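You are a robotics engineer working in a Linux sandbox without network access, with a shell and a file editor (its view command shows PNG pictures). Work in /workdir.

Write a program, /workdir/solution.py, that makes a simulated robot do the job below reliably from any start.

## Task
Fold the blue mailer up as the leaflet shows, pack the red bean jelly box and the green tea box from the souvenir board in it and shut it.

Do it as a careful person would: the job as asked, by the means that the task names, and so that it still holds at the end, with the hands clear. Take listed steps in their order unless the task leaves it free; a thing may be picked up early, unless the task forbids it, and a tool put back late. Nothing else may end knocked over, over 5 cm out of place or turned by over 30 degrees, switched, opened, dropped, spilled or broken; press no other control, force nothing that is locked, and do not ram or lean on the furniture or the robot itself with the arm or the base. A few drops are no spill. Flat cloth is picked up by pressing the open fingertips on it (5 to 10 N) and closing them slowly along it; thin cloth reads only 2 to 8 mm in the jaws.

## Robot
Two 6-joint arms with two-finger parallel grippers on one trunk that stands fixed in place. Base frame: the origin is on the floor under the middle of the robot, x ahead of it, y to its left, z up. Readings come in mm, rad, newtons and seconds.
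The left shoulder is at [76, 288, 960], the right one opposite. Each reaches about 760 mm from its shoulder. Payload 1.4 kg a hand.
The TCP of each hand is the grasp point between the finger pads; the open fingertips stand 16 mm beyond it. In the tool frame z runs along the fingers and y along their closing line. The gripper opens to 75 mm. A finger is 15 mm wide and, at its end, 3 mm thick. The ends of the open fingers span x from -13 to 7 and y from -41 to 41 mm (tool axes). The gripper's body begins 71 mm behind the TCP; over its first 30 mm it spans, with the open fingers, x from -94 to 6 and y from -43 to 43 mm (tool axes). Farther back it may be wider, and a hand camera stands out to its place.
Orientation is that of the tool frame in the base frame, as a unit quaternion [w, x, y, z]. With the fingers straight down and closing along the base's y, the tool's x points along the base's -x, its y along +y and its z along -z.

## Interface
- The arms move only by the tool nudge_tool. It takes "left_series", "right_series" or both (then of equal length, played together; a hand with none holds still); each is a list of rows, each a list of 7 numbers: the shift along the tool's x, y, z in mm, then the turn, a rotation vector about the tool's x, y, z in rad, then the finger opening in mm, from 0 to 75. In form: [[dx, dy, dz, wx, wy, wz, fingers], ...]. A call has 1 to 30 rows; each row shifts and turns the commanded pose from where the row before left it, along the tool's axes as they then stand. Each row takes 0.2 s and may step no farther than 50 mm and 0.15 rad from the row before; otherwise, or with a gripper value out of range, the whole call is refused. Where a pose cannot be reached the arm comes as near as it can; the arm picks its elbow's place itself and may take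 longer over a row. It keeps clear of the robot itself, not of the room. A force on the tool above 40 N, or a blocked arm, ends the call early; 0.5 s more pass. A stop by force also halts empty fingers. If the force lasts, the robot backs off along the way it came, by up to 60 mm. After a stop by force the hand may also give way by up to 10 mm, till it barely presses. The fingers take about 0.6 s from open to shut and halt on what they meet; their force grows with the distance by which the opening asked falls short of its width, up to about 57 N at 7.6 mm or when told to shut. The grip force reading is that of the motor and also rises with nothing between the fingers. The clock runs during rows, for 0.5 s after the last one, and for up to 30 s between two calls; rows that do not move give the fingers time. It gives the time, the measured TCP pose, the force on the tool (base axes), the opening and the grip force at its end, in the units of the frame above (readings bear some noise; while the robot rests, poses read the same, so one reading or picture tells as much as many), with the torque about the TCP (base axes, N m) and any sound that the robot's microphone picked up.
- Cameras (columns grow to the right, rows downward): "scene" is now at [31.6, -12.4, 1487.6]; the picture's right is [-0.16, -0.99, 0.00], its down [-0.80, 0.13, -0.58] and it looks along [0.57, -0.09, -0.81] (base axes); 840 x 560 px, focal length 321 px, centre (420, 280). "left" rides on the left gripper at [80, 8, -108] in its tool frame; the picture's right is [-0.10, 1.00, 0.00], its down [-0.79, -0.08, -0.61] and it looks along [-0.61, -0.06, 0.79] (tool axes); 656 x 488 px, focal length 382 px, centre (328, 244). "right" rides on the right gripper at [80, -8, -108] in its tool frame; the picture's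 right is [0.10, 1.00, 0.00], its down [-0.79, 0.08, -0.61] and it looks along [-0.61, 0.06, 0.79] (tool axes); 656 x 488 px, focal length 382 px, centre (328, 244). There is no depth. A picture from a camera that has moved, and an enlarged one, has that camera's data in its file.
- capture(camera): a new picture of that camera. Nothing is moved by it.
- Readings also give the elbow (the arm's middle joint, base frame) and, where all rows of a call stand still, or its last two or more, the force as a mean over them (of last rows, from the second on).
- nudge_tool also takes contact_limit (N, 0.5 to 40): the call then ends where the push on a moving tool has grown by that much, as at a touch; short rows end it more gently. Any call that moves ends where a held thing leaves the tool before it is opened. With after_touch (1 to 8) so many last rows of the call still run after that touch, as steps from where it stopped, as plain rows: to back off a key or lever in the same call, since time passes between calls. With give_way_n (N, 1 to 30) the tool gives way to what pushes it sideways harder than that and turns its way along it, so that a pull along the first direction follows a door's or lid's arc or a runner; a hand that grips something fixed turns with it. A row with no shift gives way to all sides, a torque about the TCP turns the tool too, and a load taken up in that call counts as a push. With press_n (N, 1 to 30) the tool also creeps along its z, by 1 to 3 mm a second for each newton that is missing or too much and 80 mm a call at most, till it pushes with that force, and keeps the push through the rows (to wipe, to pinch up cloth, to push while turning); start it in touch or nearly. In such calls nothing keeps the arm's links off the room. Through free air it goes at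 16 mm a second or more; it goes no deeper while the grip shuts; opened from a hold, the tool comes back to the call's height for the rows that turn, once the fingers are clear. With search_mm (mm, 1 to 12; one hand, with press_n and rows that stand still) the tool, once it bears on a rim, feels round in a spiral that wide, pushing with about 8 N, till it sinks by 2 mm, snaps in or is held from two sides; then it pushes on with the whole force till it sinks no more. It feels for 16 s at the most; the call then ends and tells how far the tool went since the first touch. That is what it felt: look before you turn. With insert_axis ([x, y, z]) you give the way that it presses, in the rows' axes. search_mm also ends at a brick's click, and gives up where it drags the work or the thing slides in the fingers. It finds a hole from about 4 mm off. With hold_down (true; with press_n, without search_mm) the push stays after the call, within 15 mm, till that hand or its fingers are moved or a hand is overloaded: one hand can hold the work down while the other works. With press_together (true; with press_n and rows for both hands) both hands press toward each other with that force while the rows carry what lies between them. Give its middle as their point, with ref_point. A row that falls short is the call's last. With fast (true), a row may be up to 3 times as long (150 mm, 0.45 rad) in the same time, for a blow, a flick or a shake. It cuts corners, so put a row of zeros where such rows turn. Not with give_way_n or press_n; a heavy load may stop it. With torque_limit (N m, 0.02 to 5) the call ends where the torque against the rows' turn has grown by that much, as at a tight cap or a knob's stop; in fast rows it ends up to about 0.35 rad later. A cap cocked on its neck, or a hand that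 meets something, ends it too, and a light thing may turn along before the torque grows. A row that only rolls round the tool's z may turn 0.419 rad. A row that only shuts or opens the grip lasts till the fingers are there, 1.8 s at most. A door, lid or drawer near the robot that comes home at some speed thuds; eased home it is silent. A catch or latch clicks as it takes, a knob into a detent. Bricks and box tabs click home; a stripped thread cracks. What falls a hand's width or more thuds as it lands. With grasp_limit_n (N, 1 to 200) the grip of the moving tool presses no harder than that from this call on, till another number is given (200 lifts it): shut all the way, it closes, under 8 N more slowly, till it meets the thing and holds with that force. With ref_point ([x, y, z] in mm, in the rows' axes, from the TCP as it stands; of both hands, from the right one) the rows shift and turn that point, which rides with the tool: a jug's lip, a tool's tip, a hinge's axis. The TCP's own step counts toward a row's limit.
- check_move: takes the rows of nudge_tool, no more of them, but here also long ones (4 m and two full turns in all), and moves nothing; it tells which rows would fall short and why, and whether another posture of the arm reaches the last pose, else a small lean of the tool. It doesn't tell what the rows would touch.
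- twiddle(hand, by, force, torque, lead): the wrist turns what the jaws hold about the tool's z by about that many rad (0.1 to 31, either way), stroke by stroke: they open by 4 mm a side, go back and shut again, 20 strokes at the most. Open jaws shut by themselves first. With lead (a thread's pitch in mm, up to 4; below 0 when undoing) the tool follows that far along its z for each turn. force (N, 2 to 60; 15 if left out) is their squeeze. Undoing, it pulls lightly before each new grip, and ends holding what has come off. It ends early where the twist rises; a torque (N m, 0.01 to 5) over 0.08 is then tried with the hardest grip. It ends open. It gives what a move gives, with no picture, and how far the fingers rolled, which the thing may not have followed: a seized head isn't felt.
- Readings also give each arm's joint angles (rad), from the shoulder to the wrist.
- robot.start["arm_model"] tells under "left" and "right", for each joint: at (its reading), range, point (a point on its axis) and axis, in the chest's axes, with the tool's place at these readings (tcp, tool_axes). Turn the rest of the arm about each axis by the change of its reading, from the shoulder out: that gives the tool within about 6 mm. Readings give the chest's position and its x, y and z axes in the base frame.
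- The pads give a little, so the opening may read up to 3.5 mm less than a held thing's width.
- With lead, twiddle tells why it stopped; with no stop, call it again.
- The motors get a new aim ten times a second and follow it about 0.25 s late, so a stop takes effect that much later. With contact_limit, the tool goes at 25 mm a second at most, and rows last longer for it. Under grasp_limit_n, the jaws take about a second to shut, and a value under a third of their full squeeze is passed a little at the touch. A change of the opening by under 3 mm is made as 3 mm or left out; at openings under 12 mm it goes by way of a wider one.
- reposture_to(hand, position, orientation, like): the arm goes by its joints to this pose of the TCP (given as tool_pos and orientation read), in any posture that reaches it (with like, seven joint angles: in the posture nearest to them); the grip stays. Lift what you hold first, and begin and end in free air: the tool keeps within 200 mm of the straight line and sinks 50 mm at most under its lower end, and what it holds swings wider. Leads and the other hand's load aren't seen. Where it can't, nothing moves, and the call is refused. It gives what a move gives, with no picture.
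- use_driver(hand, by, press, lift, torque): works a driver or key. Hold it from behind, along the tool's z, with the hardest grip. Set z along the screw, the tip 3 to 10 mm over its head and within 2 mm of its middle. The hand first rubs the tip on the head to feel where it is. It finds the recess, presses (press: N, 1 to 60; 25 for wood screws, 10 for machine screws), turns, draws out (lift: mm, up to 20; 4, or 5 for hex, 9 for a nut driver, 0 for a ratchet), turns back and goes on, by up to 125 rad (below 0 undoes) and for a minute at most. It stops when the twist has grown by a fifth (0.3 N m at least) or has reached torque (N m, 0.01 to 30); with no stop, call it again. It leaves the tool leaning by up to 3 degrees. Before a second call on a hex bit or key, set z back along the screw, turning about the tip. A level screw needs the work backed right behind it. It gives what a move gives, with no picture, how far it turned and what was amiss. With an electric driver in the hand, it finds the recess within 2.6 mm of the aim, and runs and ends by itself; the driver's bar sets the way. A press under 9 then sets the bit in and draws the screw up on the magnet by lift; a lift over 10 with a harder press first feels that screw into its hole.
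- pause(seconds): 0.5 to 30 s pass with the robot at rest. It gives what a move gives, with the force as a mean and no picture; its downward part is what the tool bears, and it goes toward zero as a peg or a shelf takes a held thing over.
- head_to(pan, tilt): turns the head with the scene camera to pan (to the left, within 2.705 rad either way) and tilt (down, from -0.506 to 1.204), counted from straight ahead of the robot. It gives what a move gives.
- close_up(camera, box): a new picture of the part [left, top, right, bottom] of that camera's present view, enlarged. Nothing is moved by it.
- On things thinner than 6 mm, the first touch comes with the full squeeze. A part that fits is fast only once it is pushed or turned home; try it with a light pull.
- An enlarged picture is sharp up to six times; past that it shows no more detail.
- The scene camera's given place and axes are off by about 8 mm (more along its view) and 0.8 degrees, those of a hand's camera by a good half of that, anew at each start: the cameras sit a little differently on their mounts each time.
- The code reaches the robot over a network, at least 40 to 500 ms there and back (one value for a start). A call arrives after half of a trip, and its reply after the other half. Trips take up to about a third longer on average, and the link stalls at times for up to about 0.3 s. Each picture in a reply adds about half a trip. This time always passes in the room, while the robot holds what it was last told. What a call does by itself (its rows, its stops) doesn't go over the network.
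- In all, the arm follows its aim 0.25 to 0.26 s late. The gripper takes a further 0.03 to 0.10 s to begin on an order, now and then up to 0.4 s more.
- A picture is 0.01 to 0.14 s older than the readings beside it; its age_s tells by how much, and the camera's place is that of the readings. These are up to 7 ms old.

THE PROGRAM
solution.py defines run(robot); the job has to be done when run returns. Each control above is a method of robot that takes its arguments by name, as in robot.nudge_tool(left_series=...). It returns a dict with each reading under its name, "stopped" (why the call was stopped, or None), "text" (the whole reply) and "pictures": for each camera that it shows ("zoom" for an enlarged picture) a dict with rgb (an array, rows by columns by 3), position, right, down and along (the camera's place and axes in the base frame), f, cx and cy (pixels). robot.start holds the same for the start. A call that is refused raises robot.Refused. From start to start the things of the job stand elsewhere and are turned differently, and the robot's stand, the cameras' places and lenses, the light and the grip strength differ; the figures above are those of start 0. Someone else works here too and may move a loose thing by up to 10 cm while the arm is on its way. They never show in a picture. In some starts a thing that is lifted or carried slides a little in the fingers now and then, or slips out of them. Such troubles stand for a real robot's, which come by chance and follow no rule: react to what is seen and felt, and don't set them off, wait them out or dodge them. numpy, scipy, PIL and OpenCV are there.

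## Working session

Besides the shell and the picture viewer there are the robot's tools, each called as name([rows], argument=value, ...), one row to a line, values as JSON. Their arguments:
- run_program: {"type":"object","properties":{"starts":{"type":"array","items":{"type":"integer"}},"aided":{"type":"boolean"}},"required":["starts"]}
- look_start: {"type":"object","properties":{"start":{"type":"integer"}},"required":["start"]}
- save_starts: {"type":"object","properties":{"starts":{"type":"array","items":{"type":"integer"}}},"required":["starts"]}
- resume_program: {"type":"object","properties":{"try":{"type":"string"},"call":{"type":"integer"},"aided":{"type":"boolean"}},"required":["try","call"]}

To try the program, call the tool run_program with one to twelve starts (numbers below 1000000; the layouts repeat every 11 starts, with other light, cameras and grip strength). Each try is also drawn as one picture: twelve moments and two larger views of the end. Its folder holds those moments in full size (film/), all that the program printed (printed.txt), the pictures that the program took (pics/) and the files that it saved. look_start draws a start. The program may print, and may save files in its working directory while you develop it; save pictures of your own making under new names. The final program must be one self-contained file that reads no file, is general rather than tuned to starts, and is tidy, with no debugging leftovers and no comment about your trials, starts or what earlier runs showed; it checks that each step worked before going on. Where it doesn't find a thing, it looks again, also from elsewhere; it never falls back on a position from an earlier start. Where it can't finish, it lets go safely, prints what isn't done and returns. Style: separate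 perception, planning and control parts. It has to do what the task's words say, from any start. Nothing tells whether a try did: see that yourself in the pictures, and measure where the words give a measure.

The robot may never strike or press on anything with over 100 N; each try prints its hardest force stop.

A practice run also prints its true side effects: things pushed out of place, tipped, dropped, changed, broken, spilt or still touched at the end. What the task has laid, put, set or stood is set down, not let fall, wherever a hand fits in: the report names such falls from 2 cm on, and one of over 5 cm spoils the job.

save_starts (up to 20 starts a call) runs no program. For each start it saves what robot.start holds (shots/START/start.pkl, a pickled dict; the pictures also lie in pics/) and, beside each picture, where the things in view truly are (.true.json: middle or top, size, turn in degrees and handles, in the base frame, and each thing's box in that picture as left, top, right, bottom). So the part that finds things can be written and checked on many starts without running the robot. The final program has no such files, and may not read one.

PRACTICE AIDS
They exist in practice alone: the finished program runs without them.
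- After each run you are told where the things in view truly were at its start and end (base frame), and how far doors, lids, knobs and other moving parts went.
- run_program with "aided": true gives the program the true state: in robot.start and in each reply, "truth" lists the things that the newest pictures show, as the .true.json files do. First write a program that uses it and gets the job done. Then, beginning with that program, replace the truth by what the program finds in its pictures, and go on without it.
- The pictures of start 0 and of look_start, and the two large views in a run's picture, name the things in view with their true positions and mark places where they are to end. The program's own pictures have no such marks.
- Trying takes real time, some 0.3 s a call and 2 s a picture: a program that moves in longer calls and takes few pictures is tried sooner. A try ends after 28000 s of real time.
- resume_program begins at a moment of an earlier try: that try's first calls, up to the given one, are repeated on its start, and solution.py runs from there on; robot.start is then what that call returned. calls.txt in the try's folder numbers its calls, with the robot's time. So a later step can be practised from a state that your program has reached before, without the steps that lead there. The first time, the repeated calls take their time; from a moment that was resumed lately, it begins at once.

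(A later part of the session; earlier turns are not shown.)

```bash
cd /workdir && cat src/50_control.py src/60_hands.py src/65_eyes.py dev/aid.py
```

```text
# ---------------------------------------------------------------------------
# Control
# ---------------------------------------------------------------------------
class Drive:
    """Turns aims of one hand into rows, leading each soft joint by its friction and by the wanted push."""

    def __init__(self, arm, reply):
        self.arm = arm
        self.grip = float(np.clip(reply[arm.hand + "_grip_width"], 0, 75))
        self.anchor(reply)

    def anchor(self, reply):
        self.q = self.arm.joints(reply)
        self.command = self.q.copy()
        self.heading = np.zeros(6)
        self.trim = np.zeros(6)
        self.push, self.at = NO_PUSH, TIP

    @property
    def pose(self):
        return self.arm.true_pose(self.q, self.arm.give(self.q, 0))

    def lead(self, q, grip, push, at):
        """The joint command under which the arm comes to q and exerts the push."""
        arm = self.arm
        self.heading = np.clip(self.heading + (q - self.q) / 0.002, -1, 1)
        self.q, self.grip, self.push, self.at = q, grip, push, at
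        return q + (arm.FRICTION + arm.BACKLASH) * self.heading + self.trim + arm.push_torques(q, push, at) / arm.STIFFNESS

    def rows_needed(self, command):
        step = self.arm.read_pose(self.command).inverse() @ self.arm.read_pose(command)
        return max(1, math.ceil(np.linalg.norm(step.p) / 46), math.ceil(np.linalg.norm(to_rotvec(step.R)) / 0.14))

    def rows_to(self, command, count):
        poses = [self.arm.read_pose(q) for q in np.linspace(self.command, command, count + 1)]
        self.command = command
        steps = [a.inverse() @ b for a, b in zip(poses, poses[1:])]
        return [[*step.p, *to_rotvec(step.R), self.grip] for step in steps]


class Body:
    """Moves the arms to true poses and keeps the latest readings."""

    def __init__(self, robot):
        self.robot = robot
        self.reply = robot.start
        self.clicked = False
        self.adrift = set()
        self.arms = {hand: Arm(hand) for hand in HANDS}
        self.drives = {hand: Drive(self.arms[hand], robot.start) for hand in HANDS}

    def note(self, reply):
        if "left_joint angles" in reply:
            self.reply = reply
        if "click" in reply.get("heard", ""):
            self.clicked = True
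        return reply

    def joints(self, hand):
        return self.arms[hand].joints(self.reply)

    def give(self, hand):
        q = self.joints(hand)
        return self.arms[hand].give(q, np.tanh((self.drives[hand].command - q) / 0.003))

    def pose(self, hand):
        return self.arms[hand].true_pose(self.joints(hand), self.give(hand))

    def opening(self, hand):
        return self.reply[hand + "_grip_width"]

    def _solve(self, hand, pose):
        q, margin = self.arms[hand].solve(pose)
        if margin < 0.01:
            raise Trouble("a pose is out of the %s arm's reach" % hand)
        return q

    def _track(self, aims, step, by_joints):
        """Per hand, the joint angles, opening and push of each row; the hands pass their aims together."""
        state = {hand: Aim(d.pose, d.grip, d.push, d.at) for hand, d in self.drives.items() if hand in aims}
        track = {hand: [] for hand in aims}
        for k in range(max(map(len, aims.values()))):
            legs = {}
            for hand, old in state.items():
                new = aims[hand][min(k, len(aims[hand]) - 1)]
                state[hand] = Aim(*(a if b is None else b for a, b in zip(old, new)))
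                legs[hand] = (old, state[hand])
            ends = {hand: [self.arms[hand].solve(a.pose)[0], self._solve(hand, b.pose)] for hand, (a, b) in legs.items()}
            count = 1
            for hand, (a, b) in legs.items():
                length = max(np.linalg.norm(b.pose.p - a.pose.p), 300 * np.linalg.norm(to_rotvec(a.pose.R.T @ b.pose.R)))
                if by_joints:
                    way = [self.arms[hand].read_pose(q) for q in np.linspace(*ends[hand], 9)]
                    length = 8 * max(max(np.linalg.norm(u.p - v.p), 300 * np.linalg.norm(to_rotvec(u.R.T @ v.R)))
                                     for u, v in zip(way, way[1:]))
                count = max(count, math.ceil(length / step), math.ceil(np.linalg.norm(np.subtract(b.push, a.push)) / 4))
            for share in np.arange(1, count + 1) / count:
                for hand, (a, b) in legs.items():
                    q0, q1 = ends[hand]
                    q = q0 + (q1 - q0) * share if by_joints else self._solve(hand, a.pose.towards(b.pose, share))
                    track[hand].append((q, b.grip, a.push + np.subtract(b.push, a.push) * share, b.at))
        return track

    def _play(self, track, **options):
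        """Sends the track in calls. A call that ends because the card left the jaws goes on from there."""
        done, total = 0, max(map(len, track.values()))
        while done < total:
            rows, origins = {hand: [] for hand in track}, []
            while done < total and len(origins) < 26:
                commands = {hand: self.drives[hand].lead(*track[hand][done]) for hand in track}
                count = max(self.drives[hand].rows_needed(command) for hand, command in commands.items())
                for hand, command in commands.items():
                    rows[hand] += self.drives[hand].rows_to(command, count)
                origins += [done] * count
                done += 1
            try:
                reply = self.note(self.robot.nudge_tool(**{hand + "_series": rows[hand] for hand in rows}, **options))
            except self.robot.Refused as refusal:
                self.adrift.update(rows)
                raise Trouble("a move was refused: %s" % refusal) from refusal
            if reply["stopped"]:
                for hand, drive in self.drives.items():
                    if hand not in track and drive.push.any():
                        track[hand] = [(drive.q, drive.grip, drive.push, drive.at)] * total
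                    drive.anchor(reply)
                row = re.search(r"row (\d+)", reply["stopped"])
                if "left the tool" not in reply["stopped"] or not row:
                    self.adrift.update(HANDS)
                    raise Trouble("a move ended early: " + reply["stopped"])
                done = origins[min(int(row[1]), len(origins)) - 1]
            for key in (key for key in reply if "out of reach" in key):
                short = [hand for hand in HANDS if hand in key]
                self.adrift.update(short)
                lack = max(map(float, re.findall(r"short by ([\d.]+) mm", str(reply[key]))), default=math.inf)
                if lack > 12 or any(np.linalg.norm(self.miss(hand)) > 30 for hand in short):
                    raise Trouble("%s: %s" % (key, reply[key]))

    def anchor(self, hand):
        """After a move that fell short, sets the robot's command to where the hand is, so that it is known again."""
        if hand in self.adrift:
            position, orientation, joints = (self.reply[hand + key] for key in ("_tool_pos", "_orientation", "_joint angles"))
            self.drives[hand].anchor(self.reply)
            with suppress(self.robot.Refused):
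                self.note(self.robot.reposture_to(hand=hand, position=position, orientation=orientation, like=joints))
                self.adrift.remove(hand)

    def check_command(self, hand):
        """In free air, the joints trail their command by no more than their friction."""
        if np.any(np.abs(self.drives[hand].command - self.joints(hand)) > Arm.FRICTION + 0.012):
            self.adrift.add(hand)
        self.anchor(hand)

    def move(self, aims, step=25, wait=0, by_joints=False, **options):
        """Takes each hand through its list of aims, at most `step` mm a row, then rests for `wait` rows."""
        track = self._track(aims, step, by_joints)
        self._play({hand: rows + rows[-1:] * wait for hand, rows in track.items()}, **options)

    def press(self, hand, push, most=33):
        """Builds up a push as far as the force reading allows; returns the share of it that is on."""
        for share in (0.6, 0.74, 0.87, 1):
            self.move({hand: [Aim(push=push * share)]})
            if np.linalg.norm(self.reply[hand + "_force"]) * (1 + 0.13 / share) > most:
                break
        return share

    def pause(self, seconds):
        self.note(self.robot.pause(seconds=seconds))

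    def miss(self, hand):
        """How far the fingertips are from their aim."""
        return self.pose(hand)(TIP) - self.drives[hand].pose(TIP)

    def settle(self, hand, within=1.5, rounds=4, most=14):
        """In free air or against a light load, takes out what the joints still lack."""
        drive = self.drives[hand]
        for _ in range(rounds):
            if np.linalg.norm(self.miss(hand)) < within:
                break
            lack = drive.q + drive.arm.give(drive.q, 0) - self.joints(hand) - self.give(hand)
            drive.heading = np.clip(drive.heading + np.clip(lack / 0.004, -0.7, 0.7), -1, 1)
            drive.trim = np.clip(drive.trim + 0.7 * lack, -0.04, 0.04)
            self._play({hand: [(drive.q, drive.grip, drive.push, drive.at)]})
        if np.linalg.norm(self.miss(hand)) > most:
            raise Trouble("the %s hand is held up" % hand)

    def follow(self, hand, aims, step=10, within=3):
        """Goes from aim to aim against a light load, and makes sure of each."""
        for aim in aims:
            self.move({hand: [aim]}, step=step)
            self.settle(hand, within, 2, within + 12)

    def relax(self, hand):
        """The hand stays where it is, and stops pushing."""
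        self.anchor(hand)
        drive = self.drives[hand]
        drive.q, drive.heading, drive.trim = self.joints(hand), np.zeros(6), np.zeros(6)
        self._play({hand: [(drive.q, drive.grip, NO_PUSH, drive.at)]})


OTHER = dict(zip(HANDS, HANDS[::-1]))


class Hands:
    """Takes the hands to and from their work round what is in the way."""

    def __init__(self, body, room):
        self.body, self.room = body, room

    def solid(self, hand):
        """The other arm as it stands."""
        drive = self.body.drives[OTHER[hand]]
        return arm_solid(drive.arm, [Aim(drive.pose, drive.grip, drive.push, drive.at)])

    def travel(self, hand, pose, grip, mailer):
        self.body.check_command(hand)
        drive = self.body.drives[hand]
        drive.trim = np.zeros(6)
        way = self.room.way(drive.arm, drive.pose, pose, min(grip, drive.grip), mailer.card(), self.solid(hand))
        first = drive.arm.true_pose((drive.q + drive.arm.solve(way[0])[0]) / 2, drive.arm.give(drive.q, 0))
        self.body.move({hand: [Aim(first, None, NO_PUSH)] + [Aim(pose, grip) for pose in way]}, step=35, by_joints=True)

    def carry(self, hand, pose, load, mailer):
        drive = self.body.drives[hand]
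        drive.trim = np.zeros(6)
        _, way = self.room.carry_way(drive.arm, drive.pose, pose, mailer.card(), self.solid(hand), load)
        if not way:
            raise Trouble("the %s arm has no free way for its load" % hand)
        self.body.move({hand: [Aim(pose) for pose in way]})
        self.body.settle(hand)

    def standoff(self, hand, pose, grip, mailer):
        return self.room.standoff(self.body.arms[hand], pose, grip, mailer.card(), self.solid(hand))

    def reach(self, hand, aim, mailer, exactly=False):
        """Comes to an aim; the last bit is straight and slow."""
        off = self.standoff(hand, aim.pose, aim.grip, mailer)
        self.travel(hand, off, aim.grip, mailer)
        if exactly:
            self.body.move({hand: [Aim(aim.pose.towards(off, 0.25))]}, step=12)
            self.body.settle(hand)
        self.body.move({hand: [aim._replace(push=NO_PUSH), aim]}, step=4 if exactly else 10)

    def leave(self, hand, mailer):
        drive = self.body.drives[hand]
        self.body.move({hand: [Aim(None, None, NO_PUSH), Aim(self.standoff(hand, drive.pose, drive.grip, mailer))]}, step=12)

    def park(self, hand, mailer):
        arm = self.body.arms[hand]
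        pose = arm.true_pose(np.array([0.7 * arm.side, 0.1, 1.7, 1.2, 0, 0]))
        if np.linalg.norm(self.body.drives[hand].pose.p - pose.p) > 10:
            self.travel(hand, pose, self.body.drives[hand].grip, mailer)
USUAL_TABLE = 740.0
GLOBE = np.array([unit(v) for v in product((-1, 0, 1), repeat=3) if any(v)])


class Eyes:
    """Takes pictures, each with its camera where it truly stands and the robot's own parts masked."""

    def __init__(self, body):
        self.body = body
        self.askew = Frame()                # the scene camera's true frame in its given one
        self.head = self.home = tuple(body.reply["head pan, tilt"])
        self.whole = None

    def _scene(self, shot):
        picture = Picture(shot)
        picture.camera = picture.camera @ self.askew
        for hand, arm in self.body.arms.items():
            pose = self.body.pose(hand)
            links = [centre + GLOBE * 55 for centre in arm.postures(pose.p[None], pose.R[None])[2][0]]
            picture.hide(links + [arm.foot + GLOBE * 90] + [pose(hull) for hull in hand_hulls(self.body.opening(hand))], 6)
        return picture

    def scene_picture(self):
        self.whole = self._scene(self.body.note(self.body.robot.capture(camera="scene"))["pictures"]["scene"])
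        return self.whole

    def look_round(self):
        """Scene pictures with the head as usual, then turned other ways."""
        for head in (self.home, (0.3, 1.0), (-0.3, 1.0), (0.7, 0.9), (-0.7, 0.9)):
            if head != self.head:
                self.head = head
                self.body.note(self.body.robot.head_to(pan=head[0], tilt=head[1]))
                self.body.pause(1)
            yield self.scene_picture()

    def close_up(self, points, margin):
        """The part of the scene camera's view that holds these points, enlarged."""
        size = np.array(self.whole.hidden.shape[::-1])
        uv = self.whole.project((np.reshape(points, (-1, 1, 3)) + GLOBE * margin).reshape(-1, 3))
        half = size * np.clip((np.ptp(uv, axis=0) / size).max(), 1 / 6, 1) / 2
        middle = np.clip((uv.min(0) + uv.max(0)) / 2, half, size - half)
        box = [int(v) for v in (*(middle - half), *(middle + half))]
        return self._scene(self.body.note(self.body.robot.close_up(camera="scene", box=box))["pictures"]["zoom"])

    def view_of_blank(self, blank):
        """The scene camera's frame in the flat blank's, or None where the blank isn't about there."""
        picture = self.close_up(np.vstack(blank.outlines()), 45)
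        camera, _, share = register_blank(picture, blank.frame.inverse() @ picture.camera, (25, 18, 12, 8, 5, 3, 3), np.array([30.0, 15]))
        return camera if share > 0.6 else None

    def find_blank(self):
        for whole in self.look_round():
            frame = spot_mailer(whole, Mailer(Frame([400, 0, USUAL_TABLE])), range(0, 360, 3))
            camera = frame and self.view_of_blank(Mailer(frame))
            if camera:
                self.home = self.head
                level = axes_from(Z, x=(self.whole.camera.R @ camera.R.T)[:, 0])
                return Mailer(placed(self.whole.camera.p, level, camera.p))
        raise Trouble("the flat mailer was not found")

    def view_of_mailer(self, likely, frame):
        """The mailer as it stands near a frame, and what share of its outline was found."""
        likely = [mailer.moved(frame) for mailer in likely]
        mailer, share = MailerFit(self.close_up(np.vstack([mailer.card().points[::9] for mailer in likely]), 50), likely).best()
        return mailer, share if np.linalg.norm(mailer.frame.p - frame.p) < 45 else 0

    def find_mailer(self, meant, before):
        """The mailer as it stands after a step, which may or may not have done what it was meant to."""
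        likely = [meant, before][:1 + (meant.angles != before.angles)]
        for whole in self.look_round():
            views = [self.view_of_mailer(likely, meant.frame)]
            for mailer in (meant, before):
                frame = views[-1][1] < 0.6 and spot_mailer(whole, mailer, range(-60, 61, 3))
                if frame:
                    views.append(self.view_of_mailer(likely, frame))
            mailer, share = max(views, key=lambda view: view[1])
            if share > 0.45:
                return mailer
        raise Trouble("the mailer was lost from sight")

    def view_of_good(self, name, spot, reach, table, mailer):
        """The box within reach of a spot, or None."""
        for _, near in patches(self.close_up(spot, reach), name, table):
            picture = self.close_up(near, 70)
            for hull, middle in patches(picture, name, table):
                picture.hide(mailer.screens(picture.camera.p, middle), 6)
                under = CARD if mailer.holds(middle) else BOARD
                good, misfit = fit_good(picture, name, hull, np.r_[middle[:2], table[0, 2] + under])
                if misfit < 2:
                    return good

    def find_good(self, name, likely, table, mailer):
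        """Looks for a box at some likely spots, and then all over the table."""
        spots = np.array(list(product((400, 640), (-130, 130, -390, 390, -650, 650), table[:1, 2])))
        for whole in self.look_round():
            for spot, reach in [(spot, 110) for spot in likely] + [(spot, 170) for spot in spots]:
                good = whole.holds(whole.project(spot)) and self.view_of_good(name, spot, reach, table, mailer)
                if good:
                    return good

    def align(self, camera):
        """Takes note of where the scene camera truly is."""
        self.askew = self.askew @ self.whole.camera.inverse() @ camera
        self.whole.camera = camera

    def hand_picture(self, hand):
        body = self.body
        picture = Picture(body.note(body.robot.capture(camera=hand))["pictures"][hand])
        w, x, y, z = body.reply[hand + "_orientation"]
        read = Frame(body.reply[hand + "_tool_pos"], Rotation.from_quat([x, y, z, w]).as_matrix())
        picture.mount = read.inverse() @ picture.camera
        picture.camera = body.arms[hand].true_camera(body.joints(hand), body.give(hand), picture.mount)
        picture.hide([body.pose(hand)(hull) for hull in hand_hulls(body.opening(hand))[:9]], 10)
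        return picture

    def is_under_hand(self, hand, good):
        """Whether the hand's camera shows a box where it was seen before."""
        picture = self.hand_picture(hand)
        expected = (picture.mask([good.corners()]) > 0) & (picture.hidden == 0)
        near, around = (tinted(picture, good.name, good.corners(margin)) for margin in (11, 35))
        filled = cv2.contourArea(cv2.convexHull(np.argwhere(near))) if near.any() else 0
        return filled >= 0.5 * expected.sum() and (around & ~near).sum() <= 0.15 * near.sum()


def survey_poses(arm, room, mailer, solid, count=10):
    """Postures, as unlike as can be, in which a hand's camera sees the flat blank."""
    rng = np.random.default_rng(1)
    R = ANY_AXES[rng.integers(len(ANY_AXES), size=40000)]
    p = mailer.frame(rng.uniform([-220, -150, 70], [220, 170, 180], (len(R), 3)))
    eye, gaze = p + R @ [80, 0, -108], R @ [-0.35, 0, 0.93]
    seen = mailer.frame.local(eye + gaze * (room.table - eye[:, 2:]) / np.minimum(gaze[:, 2:], -0.01))
    good = (gaze[:, 2] < -0.5) & (np.abs(seen[:, 0]) < 120) & (np.abs(seen[:, 1] - 20) < 90)
    q, cost = room.strain(arm, p[good], R[good], 75, mailer.card(), solid, 45)
    q = q[(cost < 1.5) & (q[:, 2] < 2.45)]
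    if len(q) < count:
        raise Trouble("the %s hand cannot look at the mailer" % arm.hand)
    chosen = [q[np.argmin(np.linalg.norm(q[:, 4:], axis=1))]]
    while len(chosen) < count:
        chosen.append(q[np.argmax(np.linalg.norm((q[:, None] - chosen) * [2, 2, 2, 1, 1, 0.6], axis=2).min(1))])
    tour = [chosen.pop(0)]
    while chosen:
        tour.append(chosen.pop(int(np.argmin(np.abs(np.array(chosen) - tour[-1]).max(1)))))
    return [arm.true_pose(q) for q in tour]


def survey(eyes, hands, mailer, spread):
    """Calibrates both arms on the flat blank; returns the blank as the arms find it."""
    body, guess, sightings = eyes.body, mailer.frame, []
    for hand in sorted(HANDS, key=lambda hand: np.linalg.norm(body.arms[hand].foot - guess.p)):
        for pose in survey_poses(body.arms[hand], hands.room, mailer, hands.solid(hand)):
            if body.arms[hand].solve(pose)[1] < 0.07:
                continue
            hands.travel(hand, pose, 75, mailer)
            picture = eyes.hand_picture(hand)
            camera, information, share = register_blank(picture, mailer.frame.inverse() @ picture.camera,
                                                        (50, 40, 30, 20, 12, 8, 5, 3, 3), np.array([8.0, 15]))
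            if share > 0.5:
                sightings.append(Sighting(hand, body.joints(hand), body.give(hand), picture.mount, camera, information))
                mailer = Mailer(calibrate(body.arms, sightings, guess, spread))
        if sum(sighting.hand == hand for sighting in sightings) < 4:
            raise Trouble("the %s hand's camera did not find the mailer" % hand)
        hands.park(hand, mailer)
    return mailer




# ---- dev helpers
import pickle, sys, os, types, time, glob, traceback
np.set_printoptions(precision=1, suppress=True, linewidth=200)
TRUTH={}; FRESH=[]; DEV=dict(G=Frame(),cap=2600,marks=True,hist=[],t0=time.time()); LAST={}
SHORT={'front wall':'front','back wall':'back','lid':'lid','tuck flap':'tuck'}
for w,s in (('left','L'),('right','R')):
    SHORT.update({w+' front ear':'fear'+s,w+' back ear':'bear'+s,w+' outer wall':'outer'+s,w+' wall top':'top'+s,w+' inner wall':'inner'+s,w+' lid wing':'wing'+s})
_print=print
def log(*a):
    with open('log.txt','a') as f: _print(*a,file=f)
def print(*a):
    log('PRINT',*a); DEV['hist'].append('!' if a[0].startswith('Trying') else a[0][:90]); job=DEV.get('job')
    if job and a[0].startswith('Trying') and 'no way' not in a[0]:
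        for h in HANDS: job.mark(f'FAIL {h} miss {job.body.miss(h)@job.mailer.frame.R}',h); job.eyes.hand_picture(h); keep('fail'+h,job)
        job.eyes.close_up(job.mailer.frame([0,0,60]),170); keep('fail',job)
class Halt(BaseException): pass
class Counted:
    def __init__(s,robot,n=0): s._r=robot; s.n=n; s.start=robot.start; s.Refused=robot.Refused; s.see(robot.start)
    def see(s,r):
        if r.get('truth'):
            FRESH[:]=[t['name'].replace('blue mailer ','') for t in r['truth']]
            for n,t in zip(FRESH,r['truth']): TRUTH[n]=t
        s.t=max([s.__dict__.get('t',0)]+[v for k,v in r.items() if k.startswith('time') and isinstance(v,float)])
        if s.n==2: log({k:str(v)[:30] for k,v in r.items() if 'left' not in k and 'right' not in k})
    def __getattr__(s,k):
        f=getattr(s._r,k)
        def g(**kw):
            try: r=f(**kw)
            except s.Refused as e: log('  REFUSED',s.n,k,str(e)[:200]); raise
            s.n+=1; s.see(r)
            for key in r:
                if 'out of reach' in key: log('  SHORT',s.n,key,str(r[key])[:160])
            if r.get('heard'): log('  SOUND',s.n,r['heard'])
            if r.get('stopped'): log('  STOP',s.n,str(r['stopped'])[:90])
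            return r
        return g
def which_start(): return int(os.getcwd().rsplit('start',1)[1].split('_')[0])
def yaw_of(F): return math.degrees(math.atan2(F.R[1,0],F.R[0,0]))
def truth_mailer():
    t=TRUTH['blue mailer']; M=Frame(np.array(t['centre'])-[0,0,1.5],turn(Z,t['yaw']))
    A=[(SHORT[n],TRUTH[n]) for n in FRESH if n in SHORT and PANELS[SHORT[n]].parent=='floor']
    if len(A)>1:
        a=np.array([PANELS[n].hinge for n,_ in A]+[(0,0)]); w=np.array([p['pivot'][:2] for _,p in A]+[t['centre'][:2]])
        za=(a-a.mean(0))@[1,1j]; zw=(w-w.mean(0))@[1,1j]; R=turn(Z,np.degrees(np.angle((zw*za.conj()).sum())))
        M=Frame([*(w.mean(0)-R[:2,:2]@a.mean(0)),M.p[2]],R)
    return Mailer(DEV['G']@M,{SHORT[n]:TRUTH[n]['now'] for n in TRUTH if n in SHORT})
def true_good(n):
    t=TRUTH[n]; return Good(n,DEV['G']@Frame(np.array(t['centre'])-Z*t['size'][2]/2,turn(Z,t['yaw'])),t['size'])
def state(tag):
    t=TRUTH['blue mailer']; now={SHORT[n]:TRUTH[n]['now'] for n in FRESH if n in SHORT}
    now.update(x=t['centre'][0],y=t['centre'][1],yaw=t['yaw'],tilt=t.get('tilt',0))
    for n in GOODS:
        if n in TRUTH: now.update({n[0]+k:v for k,v in zip('xyzwt',[*TRUTH[n]['centre'],TRUTH[n]['yaw'],TRUTH[n].get('tilt',0)])})
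    ch={k:v for k,v in now.items() if abs(v-LAST.get(k,0))>1.4}; LAST.update(ch)
    log(tag,' '.join(f"{k}={v:.0f}" for k,v in sorted(ch.items())))
def _mark(self,tag,hand=None,name=None,pic=False):
    b=self.body; r=b.robot
    if tag.startswith('STEP'):
        log(tag,f'#{r.n} t={r.t:.0f}'); w=tag[5:].split(':')[0].split(); DEV['hist'].append(w[0][:4]+'-'+(w[-1] if w[-1] not in('wall','box','flap','in','upright') else w[2][:5])); return
    if not hand: return log(' ',tag)
    tag=f"  {tag} #{r.n} {self.mailer.frame.local(b.pose(hand)(TIP)).round().astype(int)} g{b.opening(hand):.0f}/{b.reply[hand+'_grasp_force']:.0f} F{np.linalg.norm(b.reply[hand+'_force']):.0f},{np.linalg.norm(b.reply[OTHER[hand]+'_force']):.0f}"
    if not (DEV['marks'] or 'FAIL' in tag) or not TRUTH: return log(tag)
    r.capture(camera=hand); seen=set(FRESH)
    if pic: self.eyes.close_up(self.mailer.frame([0,0,60]),170)
    elif name and not any(SHORT.get(n)==name for n in seen): r.capture(camera='scene')
    FRESH[:]=seen|set(FRESH)
    state(tag)
Skills.mark=_mark
_slide=Skills.slide
def _s(self,way):
    log(f'  SLIDE {way[-1].p[:2]} {yaw_of(way[-1]):.0f} via {way[9].p[:2].round()} {yaw_of(way[9]):.0f}'); DEV['hist'][-1]='~'; return _slide(self,way)
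Skills.slide=_s
_settle=Body.settle
def _se(self,hand,within=1.5,rounds=4,most=14):
    seq=[]
    for _ in range(rounds):
        seq.append(self.miss(hand).round().astype(int)); _settle(self,hand,within,1,math.inf)
    d=self.drives[hand]
    if rounds==4 and np.linalg.norm(self.miss(hand))>7: log('  UNSETTLED',hand,*seq,self.miss(hand).round().astype(int),'trim',np.degrees(d.trim),'lag',np.degrees(d.command-self.joints(hand)),'q',np.degrees(d.q).round())
    _settle(self,hand,within,0,most)
Body.settle=_se
_pinit=Picture.__init__
def _pi(self,shot): _pinit(self,shot); DEV['pic']=(self,shot['rgb'])
Picture.__init__=_pi
def packed():
    pic,raw=DEV['pic']; return dict(p=pic.camera.p,R=pic.camera.R,f=pic.f,centre=pic.centre,hidden=cv2.imencode('.png',pic.hidden)[1],png=cv2.imencode('.png',raw)[1])
def flat(m): return (m.frame.p.copy(),m.frame.R,dict(m.angles))
def keep(kind,job,**more):
    n=job.body.robot.n
    pickle.dump(dict(pic=packed(),n=n,true=flat(truth_mailer()) if TRUTH else None,seen=flat(job.mailer),fresh=[SHORT.get(x,x) for x in FRESH],latched=set(job.latched),
        goods={g:(true_good(g).frame.p,true_good(g).frame.R,true_good(g).size) for g in GOODS if g in TRUTH},last=DEV['hist'][-1:],outline=job.room.outline)|more,open(f'{kind}_{n:04d}.pkl','wb'))
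def wrap(cls,name,after):
    f=getattr(cls,name)
    def g(self,*a): r=f(self,*a); after(self,r,*a); return r
    setattr(cls,name,g)
SAW={}
def _vm(self,r,likely,frame):
    m,share=r; keep('look',DEV['job'],guess=flat(likely[0].moved(frame)),seen=flat(m))
    now=dict(m.angles,x=m.frame.p[0],y=m.frame.p[1],yaw=yaw_of(m.frame)); ch={k:v for k,v in now.items() if abs(v-SAW.get(k,0))>2.5}; SAW.update(ch); err=''
    if TRUTH:
        T=truth_mailer(); e=np.r_[T.frame.local(m.frame.p)[:2],np.degrees(to_rotvec(m.frame.R@T.frame.R.T)[2]),[m.angles[n]-T.angles[n] for n in NAMES[1:]]]
        err=' '.join(f"{n}{v:+.0f}" for n,v in zip(['x','y','yaw']+NAMES[1:],e) if abs(v)>{'x':2.5,'y':2.5,'yaw':1,'top':15,'inn':15}.get(n[:3],6) and (n in('x','y','yaw') or n in [SHORT.get(x) for x in FRESH]))
    log(f'SAW #{self.body.robot.n} {share:.2f}',' '.join(f"{k}={v:.0f}" for k,v in sorted(ch.items())),'ERR '*bool(err)+err)
wrap(Eyes,'view_of_mailer',_vm)
def _fg(self,g,name,*a):
    keep('goods',DEV['job']); log('GOOD',name[:3],g and (g.frame.p[:2],round(yaw_of(g.frame)),g.size),'err',g and name in TRUTH and g.frame.p-true_good(name).frame.p)
wrap(Eyes,'find_good',_fg)
def _uh(self,r,hand,g): keep('under',DEV['job'],good=(g.name,g.frame.p,g.frame.R,g.size),ok=r)
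wrap(Eyes,'is_under_hand',_uh)
wrap(Job,'look',lambda self,r:checkpoint(self))
def _mod():
    m=types.ModuleType(__name__); m.__dict__.update(globals()); sys.modules['<run_path>']=m
def checkpoint(job):
    _mod(); r=job.body.robot; job.body.robot=None; job.body.reply={k:v for k,v in job.body.reply.items() if k!='pictures'}; rgb=job.eyes.whole.rgb; job.eyes.whole.rgb=None
    pickle.dump((job,TRUTH,DEV['G']),open(f'ck_{r.n}.pkl','wb')); job.body.robot=r; job.eyes.whole.rgb=rgb
    if r.t>DEV['cap']: raise Halt
def resume(robot,run,n):
    _mod(); job,T,DEV['G']=pickle.load(open(glob.glob(f'/workdir/runs/{run}*/ck_{n}.pkl')[0],'rb')); job.body.robot=Counted(robot,n); DEV['job']=job
    if robot.start.get('truth'): TRUTH.update(T|TRUTH)
    return job
_ready=get_ready
def get_ready(eyes,hands):
    M=truth_mailer().frame if TRUTH else None
    job=DEV['job']=_ready(eyes,hands)
    if M:
        M2=truth_mailer().frame; DEV['G']=job.mailer.frame@M2.inverse(); log('READY',job.mailer.frame.p-M2.p,M2.p-M.p,round(yaw_of(DEV['G']),2),eyes.body.robot.t)
    return job
_main=run
def run(robot): _main(Counted(robot))
```

```bash
cd /workdir && cat dev/sub.py && for f in runs/086_*/log.txt; do grep -n "ERR" $f | awk -v f=$f '{ n=split($0,a,"ERR"); if (a[2] ~ /[+-][1-9][0-9]/) print substr(f,10,7), substr($0,1,22), "ERR" a[2]}'; done | cut -c1-150 | head -70
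```

```text
def sub(p,*pairs):
    s=open(p).read()
    for a,b in pairs:
        assert s.count(a)==1,(a,s.count(a))
        s=s.replace(a,b)
    open(p,'w').write(s)
def cut(p,a,b,new):
    s=open(p).read(); i=s.index(a); j=s.index(b,i) if b else len(s); open(p,'w').write(s[:i]+new+s[j:])
start50 18:SAW #115 0.03 bearL ERR x-99 y-29 yaw-70 tuck+10 bearR+82 outerR+78 topR+87 innerR+87 outerL+24
start50 257:SAW #806 0.65 lid= ERR tuck-121
start50 268:SAW #838 0.61 tuck ERR lid-15 tuck-115
start50 277:SAW #868 0.61 lid= ERR lid-12 tuck-121
start50 288:SAW #899 0.63 lid= ERR lid-9 tuck-127
start50 297:SAW #926 0.68 lid= ERR tuck-135
start53 18:SAW #119 0.15 back= ERR x-23 y+5 yaw+72 front-10 back+105 fearR+8 bearR-19 outerR+34 fearL+65 bearL-25 outerL+61 wingL-30
start62 236:SAW #743 0.90 lid= ERR lid+17 tuck-12
```

```bash
cd /workdir && for s in 44 45 46 47 48 49 50 51 52 53 54 62; do echo "== $s: $(tail -c 900 runs/086_start$s/printed.txt | tr '\n' ' ' | cut -c1-900)"; done
```

```text
== 44: DONE rais-front ~ rais-tuck lift-lid ~ fold-the ~ fold-the ~ fold-bearL fold-bearR fold-fearL fold-fearR rais-L set-back roll-L rais-R roll-R ! roll-R pack-red pack-green fold-wingL fold-wingR bend-tuck ~ tuck-lid shut-lid shut-lid The mailer is folded up, packed and shut. cpu 106 wall 2388 
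== 45: DONE rais-front rais-front ~ rais-tuck lift-lid fold-the fold-the ~ fold-bearL fold-bearL fold-bearR fold-fearL fold-fearR bend-wingL ~ set-back set-back set-back set-back set-back Gave up (could not set the back wall upright): the mailer is not folded up, the red bean j cpu 94 wall 1671 
== 46: DONE rais-front rais-front ~ rais-tuck lift-lid fold-the fold-the ~ fold-bearL fold-bearR fold-fearL fold-fearR rais-L set-back roll-L rais-R roll-R pack-red pack-green fold-wingL fold-wingR bend-tuck tuck-lid shut-lid The mailer is folded up, packed and shut. cpu 97 wall 2131 
== 47: DONE rais-front ~ rais-tuck ~ lift-lid fold-the ~ fold-the ~ fold-bearL fold-bearR fold-fearL fold-fearR rais-L set-back roll-L rais-R roll-R pack-red pack-green fold-wingL fold-wingR bend-tuck ~ tuck-lid shut-lid The mailer is folded up, packed and shut. cpu 115 wall 2305 
== 48: DONE rais-front ~ rais-tuck ~ lift-lid fold-the fold-the ~ fold-bearL fold-bearR fold-fearL fold-fearR rais-L set-back roll-L rais-R roll-R pack-red pack-green fold-wingL fold-wingR bend-tuck tuck-lid shut-lid The mailer is folded up, packed and shut. cpu 107 wall 2143 
== 49: DONE rais-front ~ rais-tuck ~ lift-lid fold-the fold-the ~ fold-bearL fold-bearR fold-fearL fold-fearR rais-L set-back roll-L rais-R roll-R pack-red pack-green fold-wingL fold-wingR bend-tuck tuck-lid shut-lid The mailer is folded up, packed and shut. cpu 104 wall 2121 
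== 50: DONE rais-front rais-tuck ~ ~ lift-lid ! lift-lid fold-the ~ fold-the ~ ~ fold-bearL fold-bearR fold-bearR fold-fearL fold-fearR rais-L set-back roll-L rais-R roll-R pack-red ~ pack-green fold-wingL fold-wingR bend-tuck tuck-lid bend-tuck bend-tuck ! bend-tuck bend-tuck ! Gave up (could not bend the tuck flap): the lid is not shut. cpu 144 wall 2689 
== 51: DONE rais-fearL ~ rais-front ! rais-front rais-tuck rais-front ~ lift-lid fold-the fold-the ~ fold-bearL ~ fold-bearR fold-fearL fold-fearR rais-L set-back roll-L rais-R roll-R pack-red ! pack-red pack-green fold-wingL fold-wingR bend-tuck ~ tuck-lid shut-lid The mailer is folded up, packed and shut. cpu 126 wall 2475 
== 52: DONE rais-fearL ~ rais-front rais-tuck lift-lid ~ fold-the ~ fold-the fold-bearL ~ ~ fold-bearR ! fold-bearR fold-fearL fold-fearR rais-L set-back ~ set-back roll-L rais-R roll-R pack-red ! pack-red ~ pack-green fold-wingL fold-wingR bend-tuck tuck-lid shut-lid The mailer is folded up, packed and shut. cpu 128 wall 2668 
== 53: DONE rais-front rais-front ~ rais-front ~ rais-tuck ~ lift-lid fold-the ~ fold-the ~ ~ fold-bearL fold-bearR fold-fearL fold-fearR rais-L set-back roll-L rais-R ~ roll-R ~ pack-red pack-green fold-wingL fold-wingR bend-tuck tuck-lid shut-lid The mailer is folded up, packed and shut. cpu 137 wall 2827 
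== 54: DONE rais-front ~ rais-tuck lift-lid ~ fold-the fold-the ~ fold-bearL fold-bearL fold-bearR fold-bearR fold-fearL fold-fearR rais-L set-back roll-L rais-R roll-R pack-red ~ pack-green fold-wingL fold-wingR bend-tuck tuck-lid shut-lid The mailer is folded up, packed and shut. cpu 109 wall 2346 
== 62: DONE rais-fearL ~ rais-front rais-front rais-tuck lift-lid fold-the fold-the ~ fold-bearL ~ fold-bearR fold-fearL fold-fearR rais-L set-back roll-L rais-R ~ roll-R pack-red pack-green fold-wingL fold-wingR bend-tuck tuck-lid shut-lid The mailer is folded up, packed and shut. cpu 106 wall 2332 
```

```bash
cd /workdir && sed -n 2,24p runs/086_start50/log.txt | cut -c1-170; echo; sed -n 10,24p runs/086_start53/log.txt | cut -c1-170; grep -h READY runs/08[3-6]*/log.txt | awk '{print $0}' | grep -v "\[ *-\?0\. *-\?0\. *-\?0\. *\]" | head -20
```

```text
READY [3.9 8.9 2.9] [ 0.  -0.2  0. ] 1.18 89.4
GOOD red (array([453.3, -69.2]), 37, array([81. , 33.4, 20.8])) err [ 0.1 -0.6  0. ]
GOOD gre (array([ 506.9, -140.5]), 37, array([76.3, 41.8, 20.8])) err [-0.8 -1.   0. ]
SAW #62 0.94 bearL=3 wingL=4 x=475 y=237 yaw=53 
STEP raise the flap front: left 0.0 0.0 #62 t=89
  grip #74 [-30 -84  -4] g68/12 F22,3
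  roll #75 [-31 -71  19] g63/4 F22,2
SAW #80 0.93 fearL=5 front=16 x=472 
STEP raise the flap tuck: left 0.0 0.0 #80 t=123
  grip #91 [  0 260   0] g63/10 F20,3
  roll #92 [ -1 248  22] g57/0 F13,2
SAW #97 0.97 tuck=19 
STEP lift the lid: left inf inf #97 t=152
  SLIDE [420. 180.] -14 via [446. 209.] 19
  taken #106 [-24 -60  43] g0/39 F7,3
  there #108 [-173   -5   35] g0/39 F4,2
SAW #115 0.03 bearL=6 bearR=82 fearL=-27 front=69 innerL=-3 innerR=87 outerL=24 outerR=78 topL=-4 topR=87 tuck=26 x=407 y=169 yaw=-19 ERR x-99 y-29 yaw-70 tuck+10 bearR+8
SAW #116 0.95 bearL=3 bearR=0 fearL=5 front=16 innerL=0 innerR=0 outerL=0 outerR=0 topL=0 topR=0 tuck=17 x=446 y=264 yaw=51 
STEP lift the lid: left inf inf #116 t=191
  SLIDE [420. 180.] -14 via [433. 222.] 19
  taken #121 [-19 -84  48] g2/50 F7,5
  there #124 [-134  -31   56] g2/50 F7,5
SAW #130 0.92 fearL=0 front=36 wingL=0 x=425 y=208 yaw=-13 

STEP raise the flap front: left 0.0 0.0 #87 t=169
  grip #97 [ 60 -87  -2] g66/15 F26,5
  roll #98 [ 57 -76  22] g61/0 F15,4
SAW #103 0.89 front=15 
STEP raise the flap tuck: left inf inf #103 t=209
  SLIDE [405. 305.] -28 via [342. 352.] -58
  taken #110 [ 64 -66  43] g0/43 F4,5
  there #113 [101  35  31] g0/43 F1,5
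SAW #119 0.15 back=105 bearL=-25 bearR=-19 fearL=65 fearR=8 front=0 innerR=-3 outerL=61 outerR=35 topR=-3 tuck=11 wingL=-30 wingR=8 x=393 y=325 yaw=-15 ERR x-23 y+5 yaw+7
SAW #120 0.89 back=0 bearL=0 bearR=2 fearL=-2 fearR=1 front=12 innerR=0 outerL=0 outerR=1 topR=0 tuck=0 wingL=0 wingR=1 x=388 y=302 yaw=-88 
STEP raise the flap front: left 0.0 0.0 #120 t=247
  grip #131 [-29 -89  -1] g66/7 F25,4
  roll #132 [-28 -78  23] g59/0 F17,5
SAW #137 0.89 front=21 
STEP raise the flap tuck: left inf inf #137 t=289
READY [15.2  2.8  1.5] [-0.3  0.5  0. ] 0.54 102.0
READY [ 7.7  1.5 -1.4] [0.2 0.  0. ] 0.22 91.9
READY [-2.8 -0.9  3.1] [-0.  -0.1  0. ] -0.06 106.8
READY [3.2 9.4 3.4] [ 0.  -0.2  0. ] 1.26 99.7
READY [2.1 0.1 0.7] [0.1 0.1 0. ] -0.13 98.5
READY [-2.4 10.7  4.6] [-0.1 -0.1  0. ] 1.16 87.7
READY [10.   3.8  1.8] [-0.1 -0.1  0. ] 0.71 94.4
READY [19.1  4.8 -0.7] [-0.3  0.5  0. ] 0.69 119.8
READY [11.4  5.7  2.8] [ 0.2 -0.   0. ] 0.68 97.0
READY [0.1 6.6 5.6] [ 0.  -0.1  0. ] 0.57 98.2
READY [ 7.4  9.  -0.3] [ 0.  -0.2  0. ] 1.11 87.9
READY [0.9 3.2 4.5] [-0.2  0.   0. ] 0.16 95.9
READY [1.9 3.1 0.7] [0.1 0.1 0. ] 0.36 92.6
READY [0.4 6.6 4.5] [-0.1 -0.1  0. ] 0.67 108.6
READY [18.5  4.7  1.5] [-0.3  0.5  0. ] 0.75 101.1
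READY [-7.4  8.4  6.9] [0.1 0.2 0. ] 0.9 89.9
READY [3.9 8.9 2.9] [ 0.  -0.2  0. ] 1.18 89.4
READY [-2.8  9.9  5.1] [-0.  -0.1  0. ] 1.46 122.3
READY [-0.5  7.3  1.7] [-0.1 -0.1  0. ] 0.81 92.3
READY [2.4 4.3 3.1] [-0.1  0.3  0. ] 0.17 100.1
```

```bash
cd /workdir && cat src/44_tracker.py
```

```text
def _cut_map():
    image = np.full((430, 470), 255, np.uint8)
    for k, panel in enumerate(PANELS.values()):
        cv2.fillPoly(image, [np.round(panel.outline - CUT_CORNER).astype(np.int32)], k)
    return image


CUT_CORNER = np.array([-235, -130])
CUT_MAP = _cut_map()
COVER = {name: np.array(list(product(range(-60, 61, 10), range(*span, 10), [0]))) for name, span in (("lid", (135, 220)), ("tuck", (240, 280)))}
TUCKED = 57               # from this angle of the lid on, its tuck flap reaches behind the front wall
ROLLED = 78               # a side wall that is not rolled over the ears springs back to less than this
Borders = namedtuple("Borders", "panel points world uv normals lengths ends inner")       # `ends`: the blue ends there, else only the shade changes


def held(angles):
    """The angles at which rolled side walls hold the creases round them."""
    fixed = {}
    for s in SUFFIX.values():
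        if angles["outer" + s] > ROLLED:
            fixed |= {"outer" + s: 90, "top" + s: 83, "inner" + s: 96, "fear" + s: 90, "bear" + s: 90, "front": 88.5, "back": 89}
            if angles["lid"] > 25 and angles["wing" + s] > 60:
                fixed["wing" + s] = 98
    if fixed and angles["lid"] > TUCKED and angles["tuck"] > 80:
        fixed["tuck"] = np.interp(angles["lid"], (TUCKED, 72, 91), (105, 101, 88))
    return fixed


def plausible(frame, angles):
    """The nearest shape that the card can have."""
    angles = angles | {"lid": min(angles["lid"], 91), "tuck": min(angles["tuck"], 80)} | held(angles)
    slope = {"floor": 0}
    for name in NAMES[1:]:
        angles[name] = max(angles[name], -slope[PANELS[name].parent])
        slope[name] = slope[PANELS[name].parent] + angles[name]
    return Mailer(frame, angles)


def loose(mailer):
    """The creases that no rolled wall holds."""
    return [name for name in NAMES[1:] if name not in held(mailer.angles)]


def reshaped(mailer, change, names=()):
    """The mailer shifted, turned and with these creases bent by so much more."""
    frame = Frame(mailer.frame.p + (*change[:2], 0), turn(Z, change[2]) @ mailer.frame.R)
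    return plausible(frame, mailer.angles | {name: mailer.angles[name] + by for name, by in zip(names, change[3:])})


def stacked(mailer):
    return np.array([frame.p for frame in mailer.panels.values()]), np.array([frame.R for frame in mailer.panels.values()])


class MailerFit:
    """Fits the mailer's place and creases to its silhouette, its cut edges and the changes of shade in a picture."""

    WIDTH = 5.0             # a millimetre of border counts as much as so many square millimetres of silhouette

    def __init__(self, picture, likely):
        self.picture, self.likely = picture, likely
        self.scale = picture.f / picture.camera.local(likely[0].frame.p)[2]
        red, _, blue = picture.rgb.transpose(2, 0, 1)
        bluish = picture.rgb[blueness(picture.rgb) >= min(0.05, blueness(picture.rgb).max())]
        card = np.clip((blue - red - (np.median(blueness(bluish)) - 0.13) * (blue + red)) / (0.08 * (blue + red) + 6), -1, 1)
        card = np.maximum(card, -1.5 * picture.rgb.max(2) / np.percentile(bluish[:, 2], 80)) * (picture.hidden == 0)
        self.probe = max(2.0, 1.6 * self.scale)
        clear = ~grown(card < -0.6, round(2 * self.probe))
        self.maps = cv2.GaussianBlur(np.dstack([card, np.log(blue + 15), clear]), (0, 0), 0.45 * self.probe)
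        self.coarse = cv2.resize(card, None, fx=0.5, fy=0.5, interpolation=cv2.INTER_AREA)

    def _first_hits(self, eyes, axes, uv):
        """Which panel each pixel shows (-1 for none), and how far away."""
        picture = self.picture
        rays = (axes.transpose(0, 2, 1) @ picture.camera.R @ np.c_[(uv - picture.centre) / picture.f, np.ones(len(uv))].T).astype(np.float32)
        depth = -eyes[:, 2:].astype(np.float32) / (rays[:, 2] + 1e-9)
        x, y = ((eyes[:, k:k + 1] - CUT_CORNER[k]).astype(np.float32) + rays[:, k] * depth for k in (0, 1))
        hit = cv2.remap(CUT_MAP, x, y, cv2.INTER_NEAREST, borderMode=cv2.BORDER_REPLICATE) == np.arange(len(NAMES))[:, None]
        depth = np.where(hit, depth, np.inf)
        return np.where(hit.any(0), depth.argmin(0), -1), depth.min(0)

    def borders(self, mailer, edges):
        """The visible edges of the card's faces."""
        picture = self.picture
        origins, axes = stacked(mailer)
        eyes = np.einsum("ki,kij->kj", picture.camera.p - origins, axes)
        panel = edges[:, 0].astype(int)
        sight = eyes[panel] - np.c_[edges[:, 1:3], np.zeros(len(edges))]
        cut = (edges[:, 5] == 0) & ((sight[:, :2] * edges[:, 3:5]).sum(1) > 0.4 * np.linalg.norm(sight, axis=1))
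        face = np.sign(np.r_[sight[:, 2], -sight[cut, 2]])
        edges, panel, cut = (np.concatenate([a, a[cut]]) for a in (edges, panel, cut))
        points = np.c_[edges[:, 1:3], face * CARD / 2]
        world = origins[panel] + np.einsum("nij,nj->ni", axes[panel], points)
        uv = picture.project(world)
        along = picture.project(world + axes[panel, :, 1] * edges[:, 3:4] - axes[panel, :, 0] * edges[:, 4:5]) - uv
        lengths = np.linalg.norm(along, axis=1) + 1e-9
        normals = along[:, ::-1] * [-1, 1] * (face / lengths)[:, None]
        probes = np.vstack([uv + normals * self.probe * 1.5 * k for k in (-1, 0, 1)])
        (within, on, beyond), (_, depth, _) = (a.reshape(3, -1) for a in self._first_hits(eyes, axes, probes))
        ends = cut | (beyond < 0)
        rolled = [NAMES.index(name) for name in held(mailer.angles) if "ear" in name]
        shaded = (len(rolled) == 4) & ((panel == NAMES.index("tuck")) | (panel == NAMES.index("lid")) & (edges[:, 3] != 0))
        good = ((on == panel) | (depth > picture.camera.local(world)[:, 2] - 5)) & (within >= 0) & (ends | shaded) & picture.shows(uv)
        good &= ~np.isin(panel, rolled)
        return Borders(panel[good], points[good], world[good], uv[good], normals[good], lengths[good] / self.scale, ends[good], beyond[good] >= 0)

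    def evidence(self, borders, offsets):
        """How clearly (up to 1) the picture shows each border so many pixels beyond its place."""
        lines = borders.uv[:, None] + borders.normals[:, None] * offsets[:, None]
        a, b = (sample(self.maps, lines + borders.normals[:, None] * self.probe * k) for k in (-1, 1))
        shade = np.tanh(np.abs(a[..., 1] - b[..., 1]) / 0.12) * a[..., 2] * b[..., 2]
        return np.where(borders.ends[:, None], (a[..., 0] - b[..., 0]) / 2, shade)

    def score(self, mailer):
        mask = np.zeros(self.coarse.shape, np.uint8)
        outlines = [frame(OUTLINES[name] + Z * math.copysign(CARD / 2, frame.local(self.picture.camera.p)[2])) for name, frame in mailer.panels.items()]
        corners = np.vstack(outlines)
        for polygon in np.split((self.picture.project(corners) * 4 - 2).astype(np.int32), np.cumsum([len(o) for o in outlines])[:-1]):
            cv2.fillPoly(mask, [polygon], 1, shift=3)
        total = cv2.mean(self.coarse, mask)[0] * cv2.countNonZero(mask) * (2 / self.scale) ** 2
        borders = self.borders(mailer, EDGES[::2])
        total += 10 * self.WIDTH * (borders.lengths * borders.inner * np.where(borders.ends, 1, 0.8)) @ (self.evidence(borders, np.zeros(1))[:, 0] - 0.3)
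        if mailer.angles["lid"] > 45:
            cover = np.vstack([mailer.panels[name](points) for name, points in COVER.items()])
            uv = self.picture.project(cover[cover[:, 2] > mailer.frame.p[2] + 63])
            total += 50 * (sample(self.maps, uv)[:, 0] - 1) @ self.picture.shows(uv)
        surprise = np.min([[abs(mailer.angles[name] - other.angles[name]) for name in NAMES[1:]] for other in self.likely], 0)
        return total - 25 * np.log1p((surprise / 4) ** 2).sum()

    def placed(self, mailer):
        """Searches the neighbourhood for the place at which most of the low ends of the blue are found."""
        borders = self.borders(mailer, EDGES)
        world, normals, lengths = (a[borders.ends][::2] for a in (borders.world, borders.normals * self.probe * 1.5, borders.lengths))
        if not len(world):
            return mailer
        weights = lengths * np.exp((mailer.frame.p[2] - world[:, 2]) / 70)
        shifts = np.array(list(product(np.arange(-42, 43, 2), repeat=2)))
        best, change = -np.inf, None
        for yaw in np.arange(-7, 8):
            points = Frame().turned(turn(Z, yaw), mailer.frame.p)(world)
            uv = self.picture.project(points)
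            uv = uv + np.tensordot(shifts, [self.picture.project(points + way) - uv for way in (X, Y)], 1)
            scores = (sample(self.maps[..., 0], uv - normals) - sample(self.maps[..., 0], uv + normals)) @ weights
            if scores.max() > best:
                best, change = scores.max(), (*shifts[scores.argmax()], yaw)
        return reshaped(mailer, change)

    def creased(self, mailer):
        for name in NAMES[1:]:
            if name.startswith("outer") or name in loose(mailer) and not name.startswith("top"):
                names = (name, PANELS[name].parent)[:1 + name.startswith("inner")]
                step, most = (1.5, 93) if name == "lid" else (3, 125)
                least = 36 if name == "tuck" and all(other.angles[name] > 50 for other in self.likely) else -30
                angles = np.arange(least + mailer.angles[name] % step, most, step)
                mailer = max([mailer] + [plausible(mailer.frame, mailer.angles | dict.fromkeys(names, a)) for a in angles], key=self.score)
        return mailer

    def refined(self, mailer):
        """Also tells what share of the blue's ends lies where it should."""
        names = [name for name in loose(mailer) if abs(mailer.angles[name]) > 1]
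        start, change, share = mailer, np.zeros(len(names) + 3), 0
        for reach in self.probe * np.array([4, 2.5, 1.5, 1.5]):
            borders = self.borders(mailer, EDGES)
            if borders.ends.sum() < 20:
                break
            offsets = np.linspace(-reach, reach, 25)
            evidence = self.evidence(borders, offsets)
            best = np.argmax(evidence - 0.1 * (offsets / reach) ** 2, 1)
            found = np.clip(evidence.max(1) - 0.2, 0, 0.5) * (np.abs(offsets[best]) < reach)
            weights = np.sqrt(found * borders.lengths * np.where(borders.ends, 1, 0.2))
            targets = borders.uv + borders.normals * offsets[best, None]
            share = np.average((found > 0.1) & (np.abs(offsets[best]) < self.probe), weights=borders.lengths * borders.ends)

            def misfit(change):
                origins, axes = stacked(reshaped(start, change, names))
                uv = self.picture.project(origins[borders.panel] + np.einsum("nij,nj->ni", axes[borders.panel], borders.points))
                r = ((uv - targets) * borders.normals).sum(1) * 3 / reach
                return np.r_[weights * r / (1 + r ** 2) ** 0.25, change / 3]

            change = gauss_newton(misfit, change, 2)
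            mailer = reshaped(start, change, names)
        return mailer, share

    def best(self):
        mailer = max((self.refined(self.creased(self.placed(other)))[0] for other in self.likely), key=self.score)
        return self.refined(self.creased(self.placed(mailer)))
```

```bash
cd /workdir && cat runs/08[4-6]*/log.txt | grep -E "^  (taken|pinch) " | grep -o "g[0-9]*/[0-9]*" | awk -F/ '{print $1}' | sort | uniq -c; for f in runs/08[4-6]*/log.txt; do grep -B4 -A4 -E "^  (taken|pinch) .* g[01]/" $f | grep -v "^  there" | cut -c1-110 | sed "s|^|${f:5:11} |"; done | head -60
```

```text
      2 g0
     98 g2
     38 g3
      2 g4
086_start50   roll #92 [ -1 248  22] g57/0 F13,2
086_start50 SAW #97 0.97 tuck=19 
086_start50 STEP lift the lid: left inf inf #97 t=152
086_start50   SLIDE [420. 180.] -14 via [446. 209.] 19
086_start50   taken #106 [-24 -60  43] g0/39 F7,3
086_start50 SAW #115 0.03 bearL=6 bearR=82 fearL=-27 front=69 innerL=-3 innerR=87 outerL=24 outerR=78 topL=-4 topR=87 tuck
086_start50 SAW #116 0.95 bearL=3 bearR=0 fearL=5 front=16 innerL=0 innerR=0 outerL=0 outerR=0 topL=0 topR=0 tuck=17 x=446
086_start50 STEP lift the lid: left inf inf #116 t=191
086_start53   roll #98 [ 57 -76  22] g61/0 F15,4
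086_start53 SAW #103 0.89 front=15 
086_start53 STEP raise the flap tuck: left inf inf #103 t=209
086_start53   SLIDE [405. 305.] -28 via [342. 352.] -58
086_start53   taken #110 [ 64 -66  43] g0/43 F4,5
086_start53 SAW #119 0.15 back=105 bearL=-25 bearR=-19 fearL=65 fearR=8 front=0 innerR=-3 outerL=61 outerR=35 topR=-3 tuck
086_start53 SAW #120 0.89 back=0 bearL=0 bearR=2 fearL=-2 fearR=1 front=12 innerR=0 outerL=0 outerR=1 topR=0 tuck=0 wingL=
086_start53 STEP raise the flap front: left 0.0 0.0 #120 t=247
```

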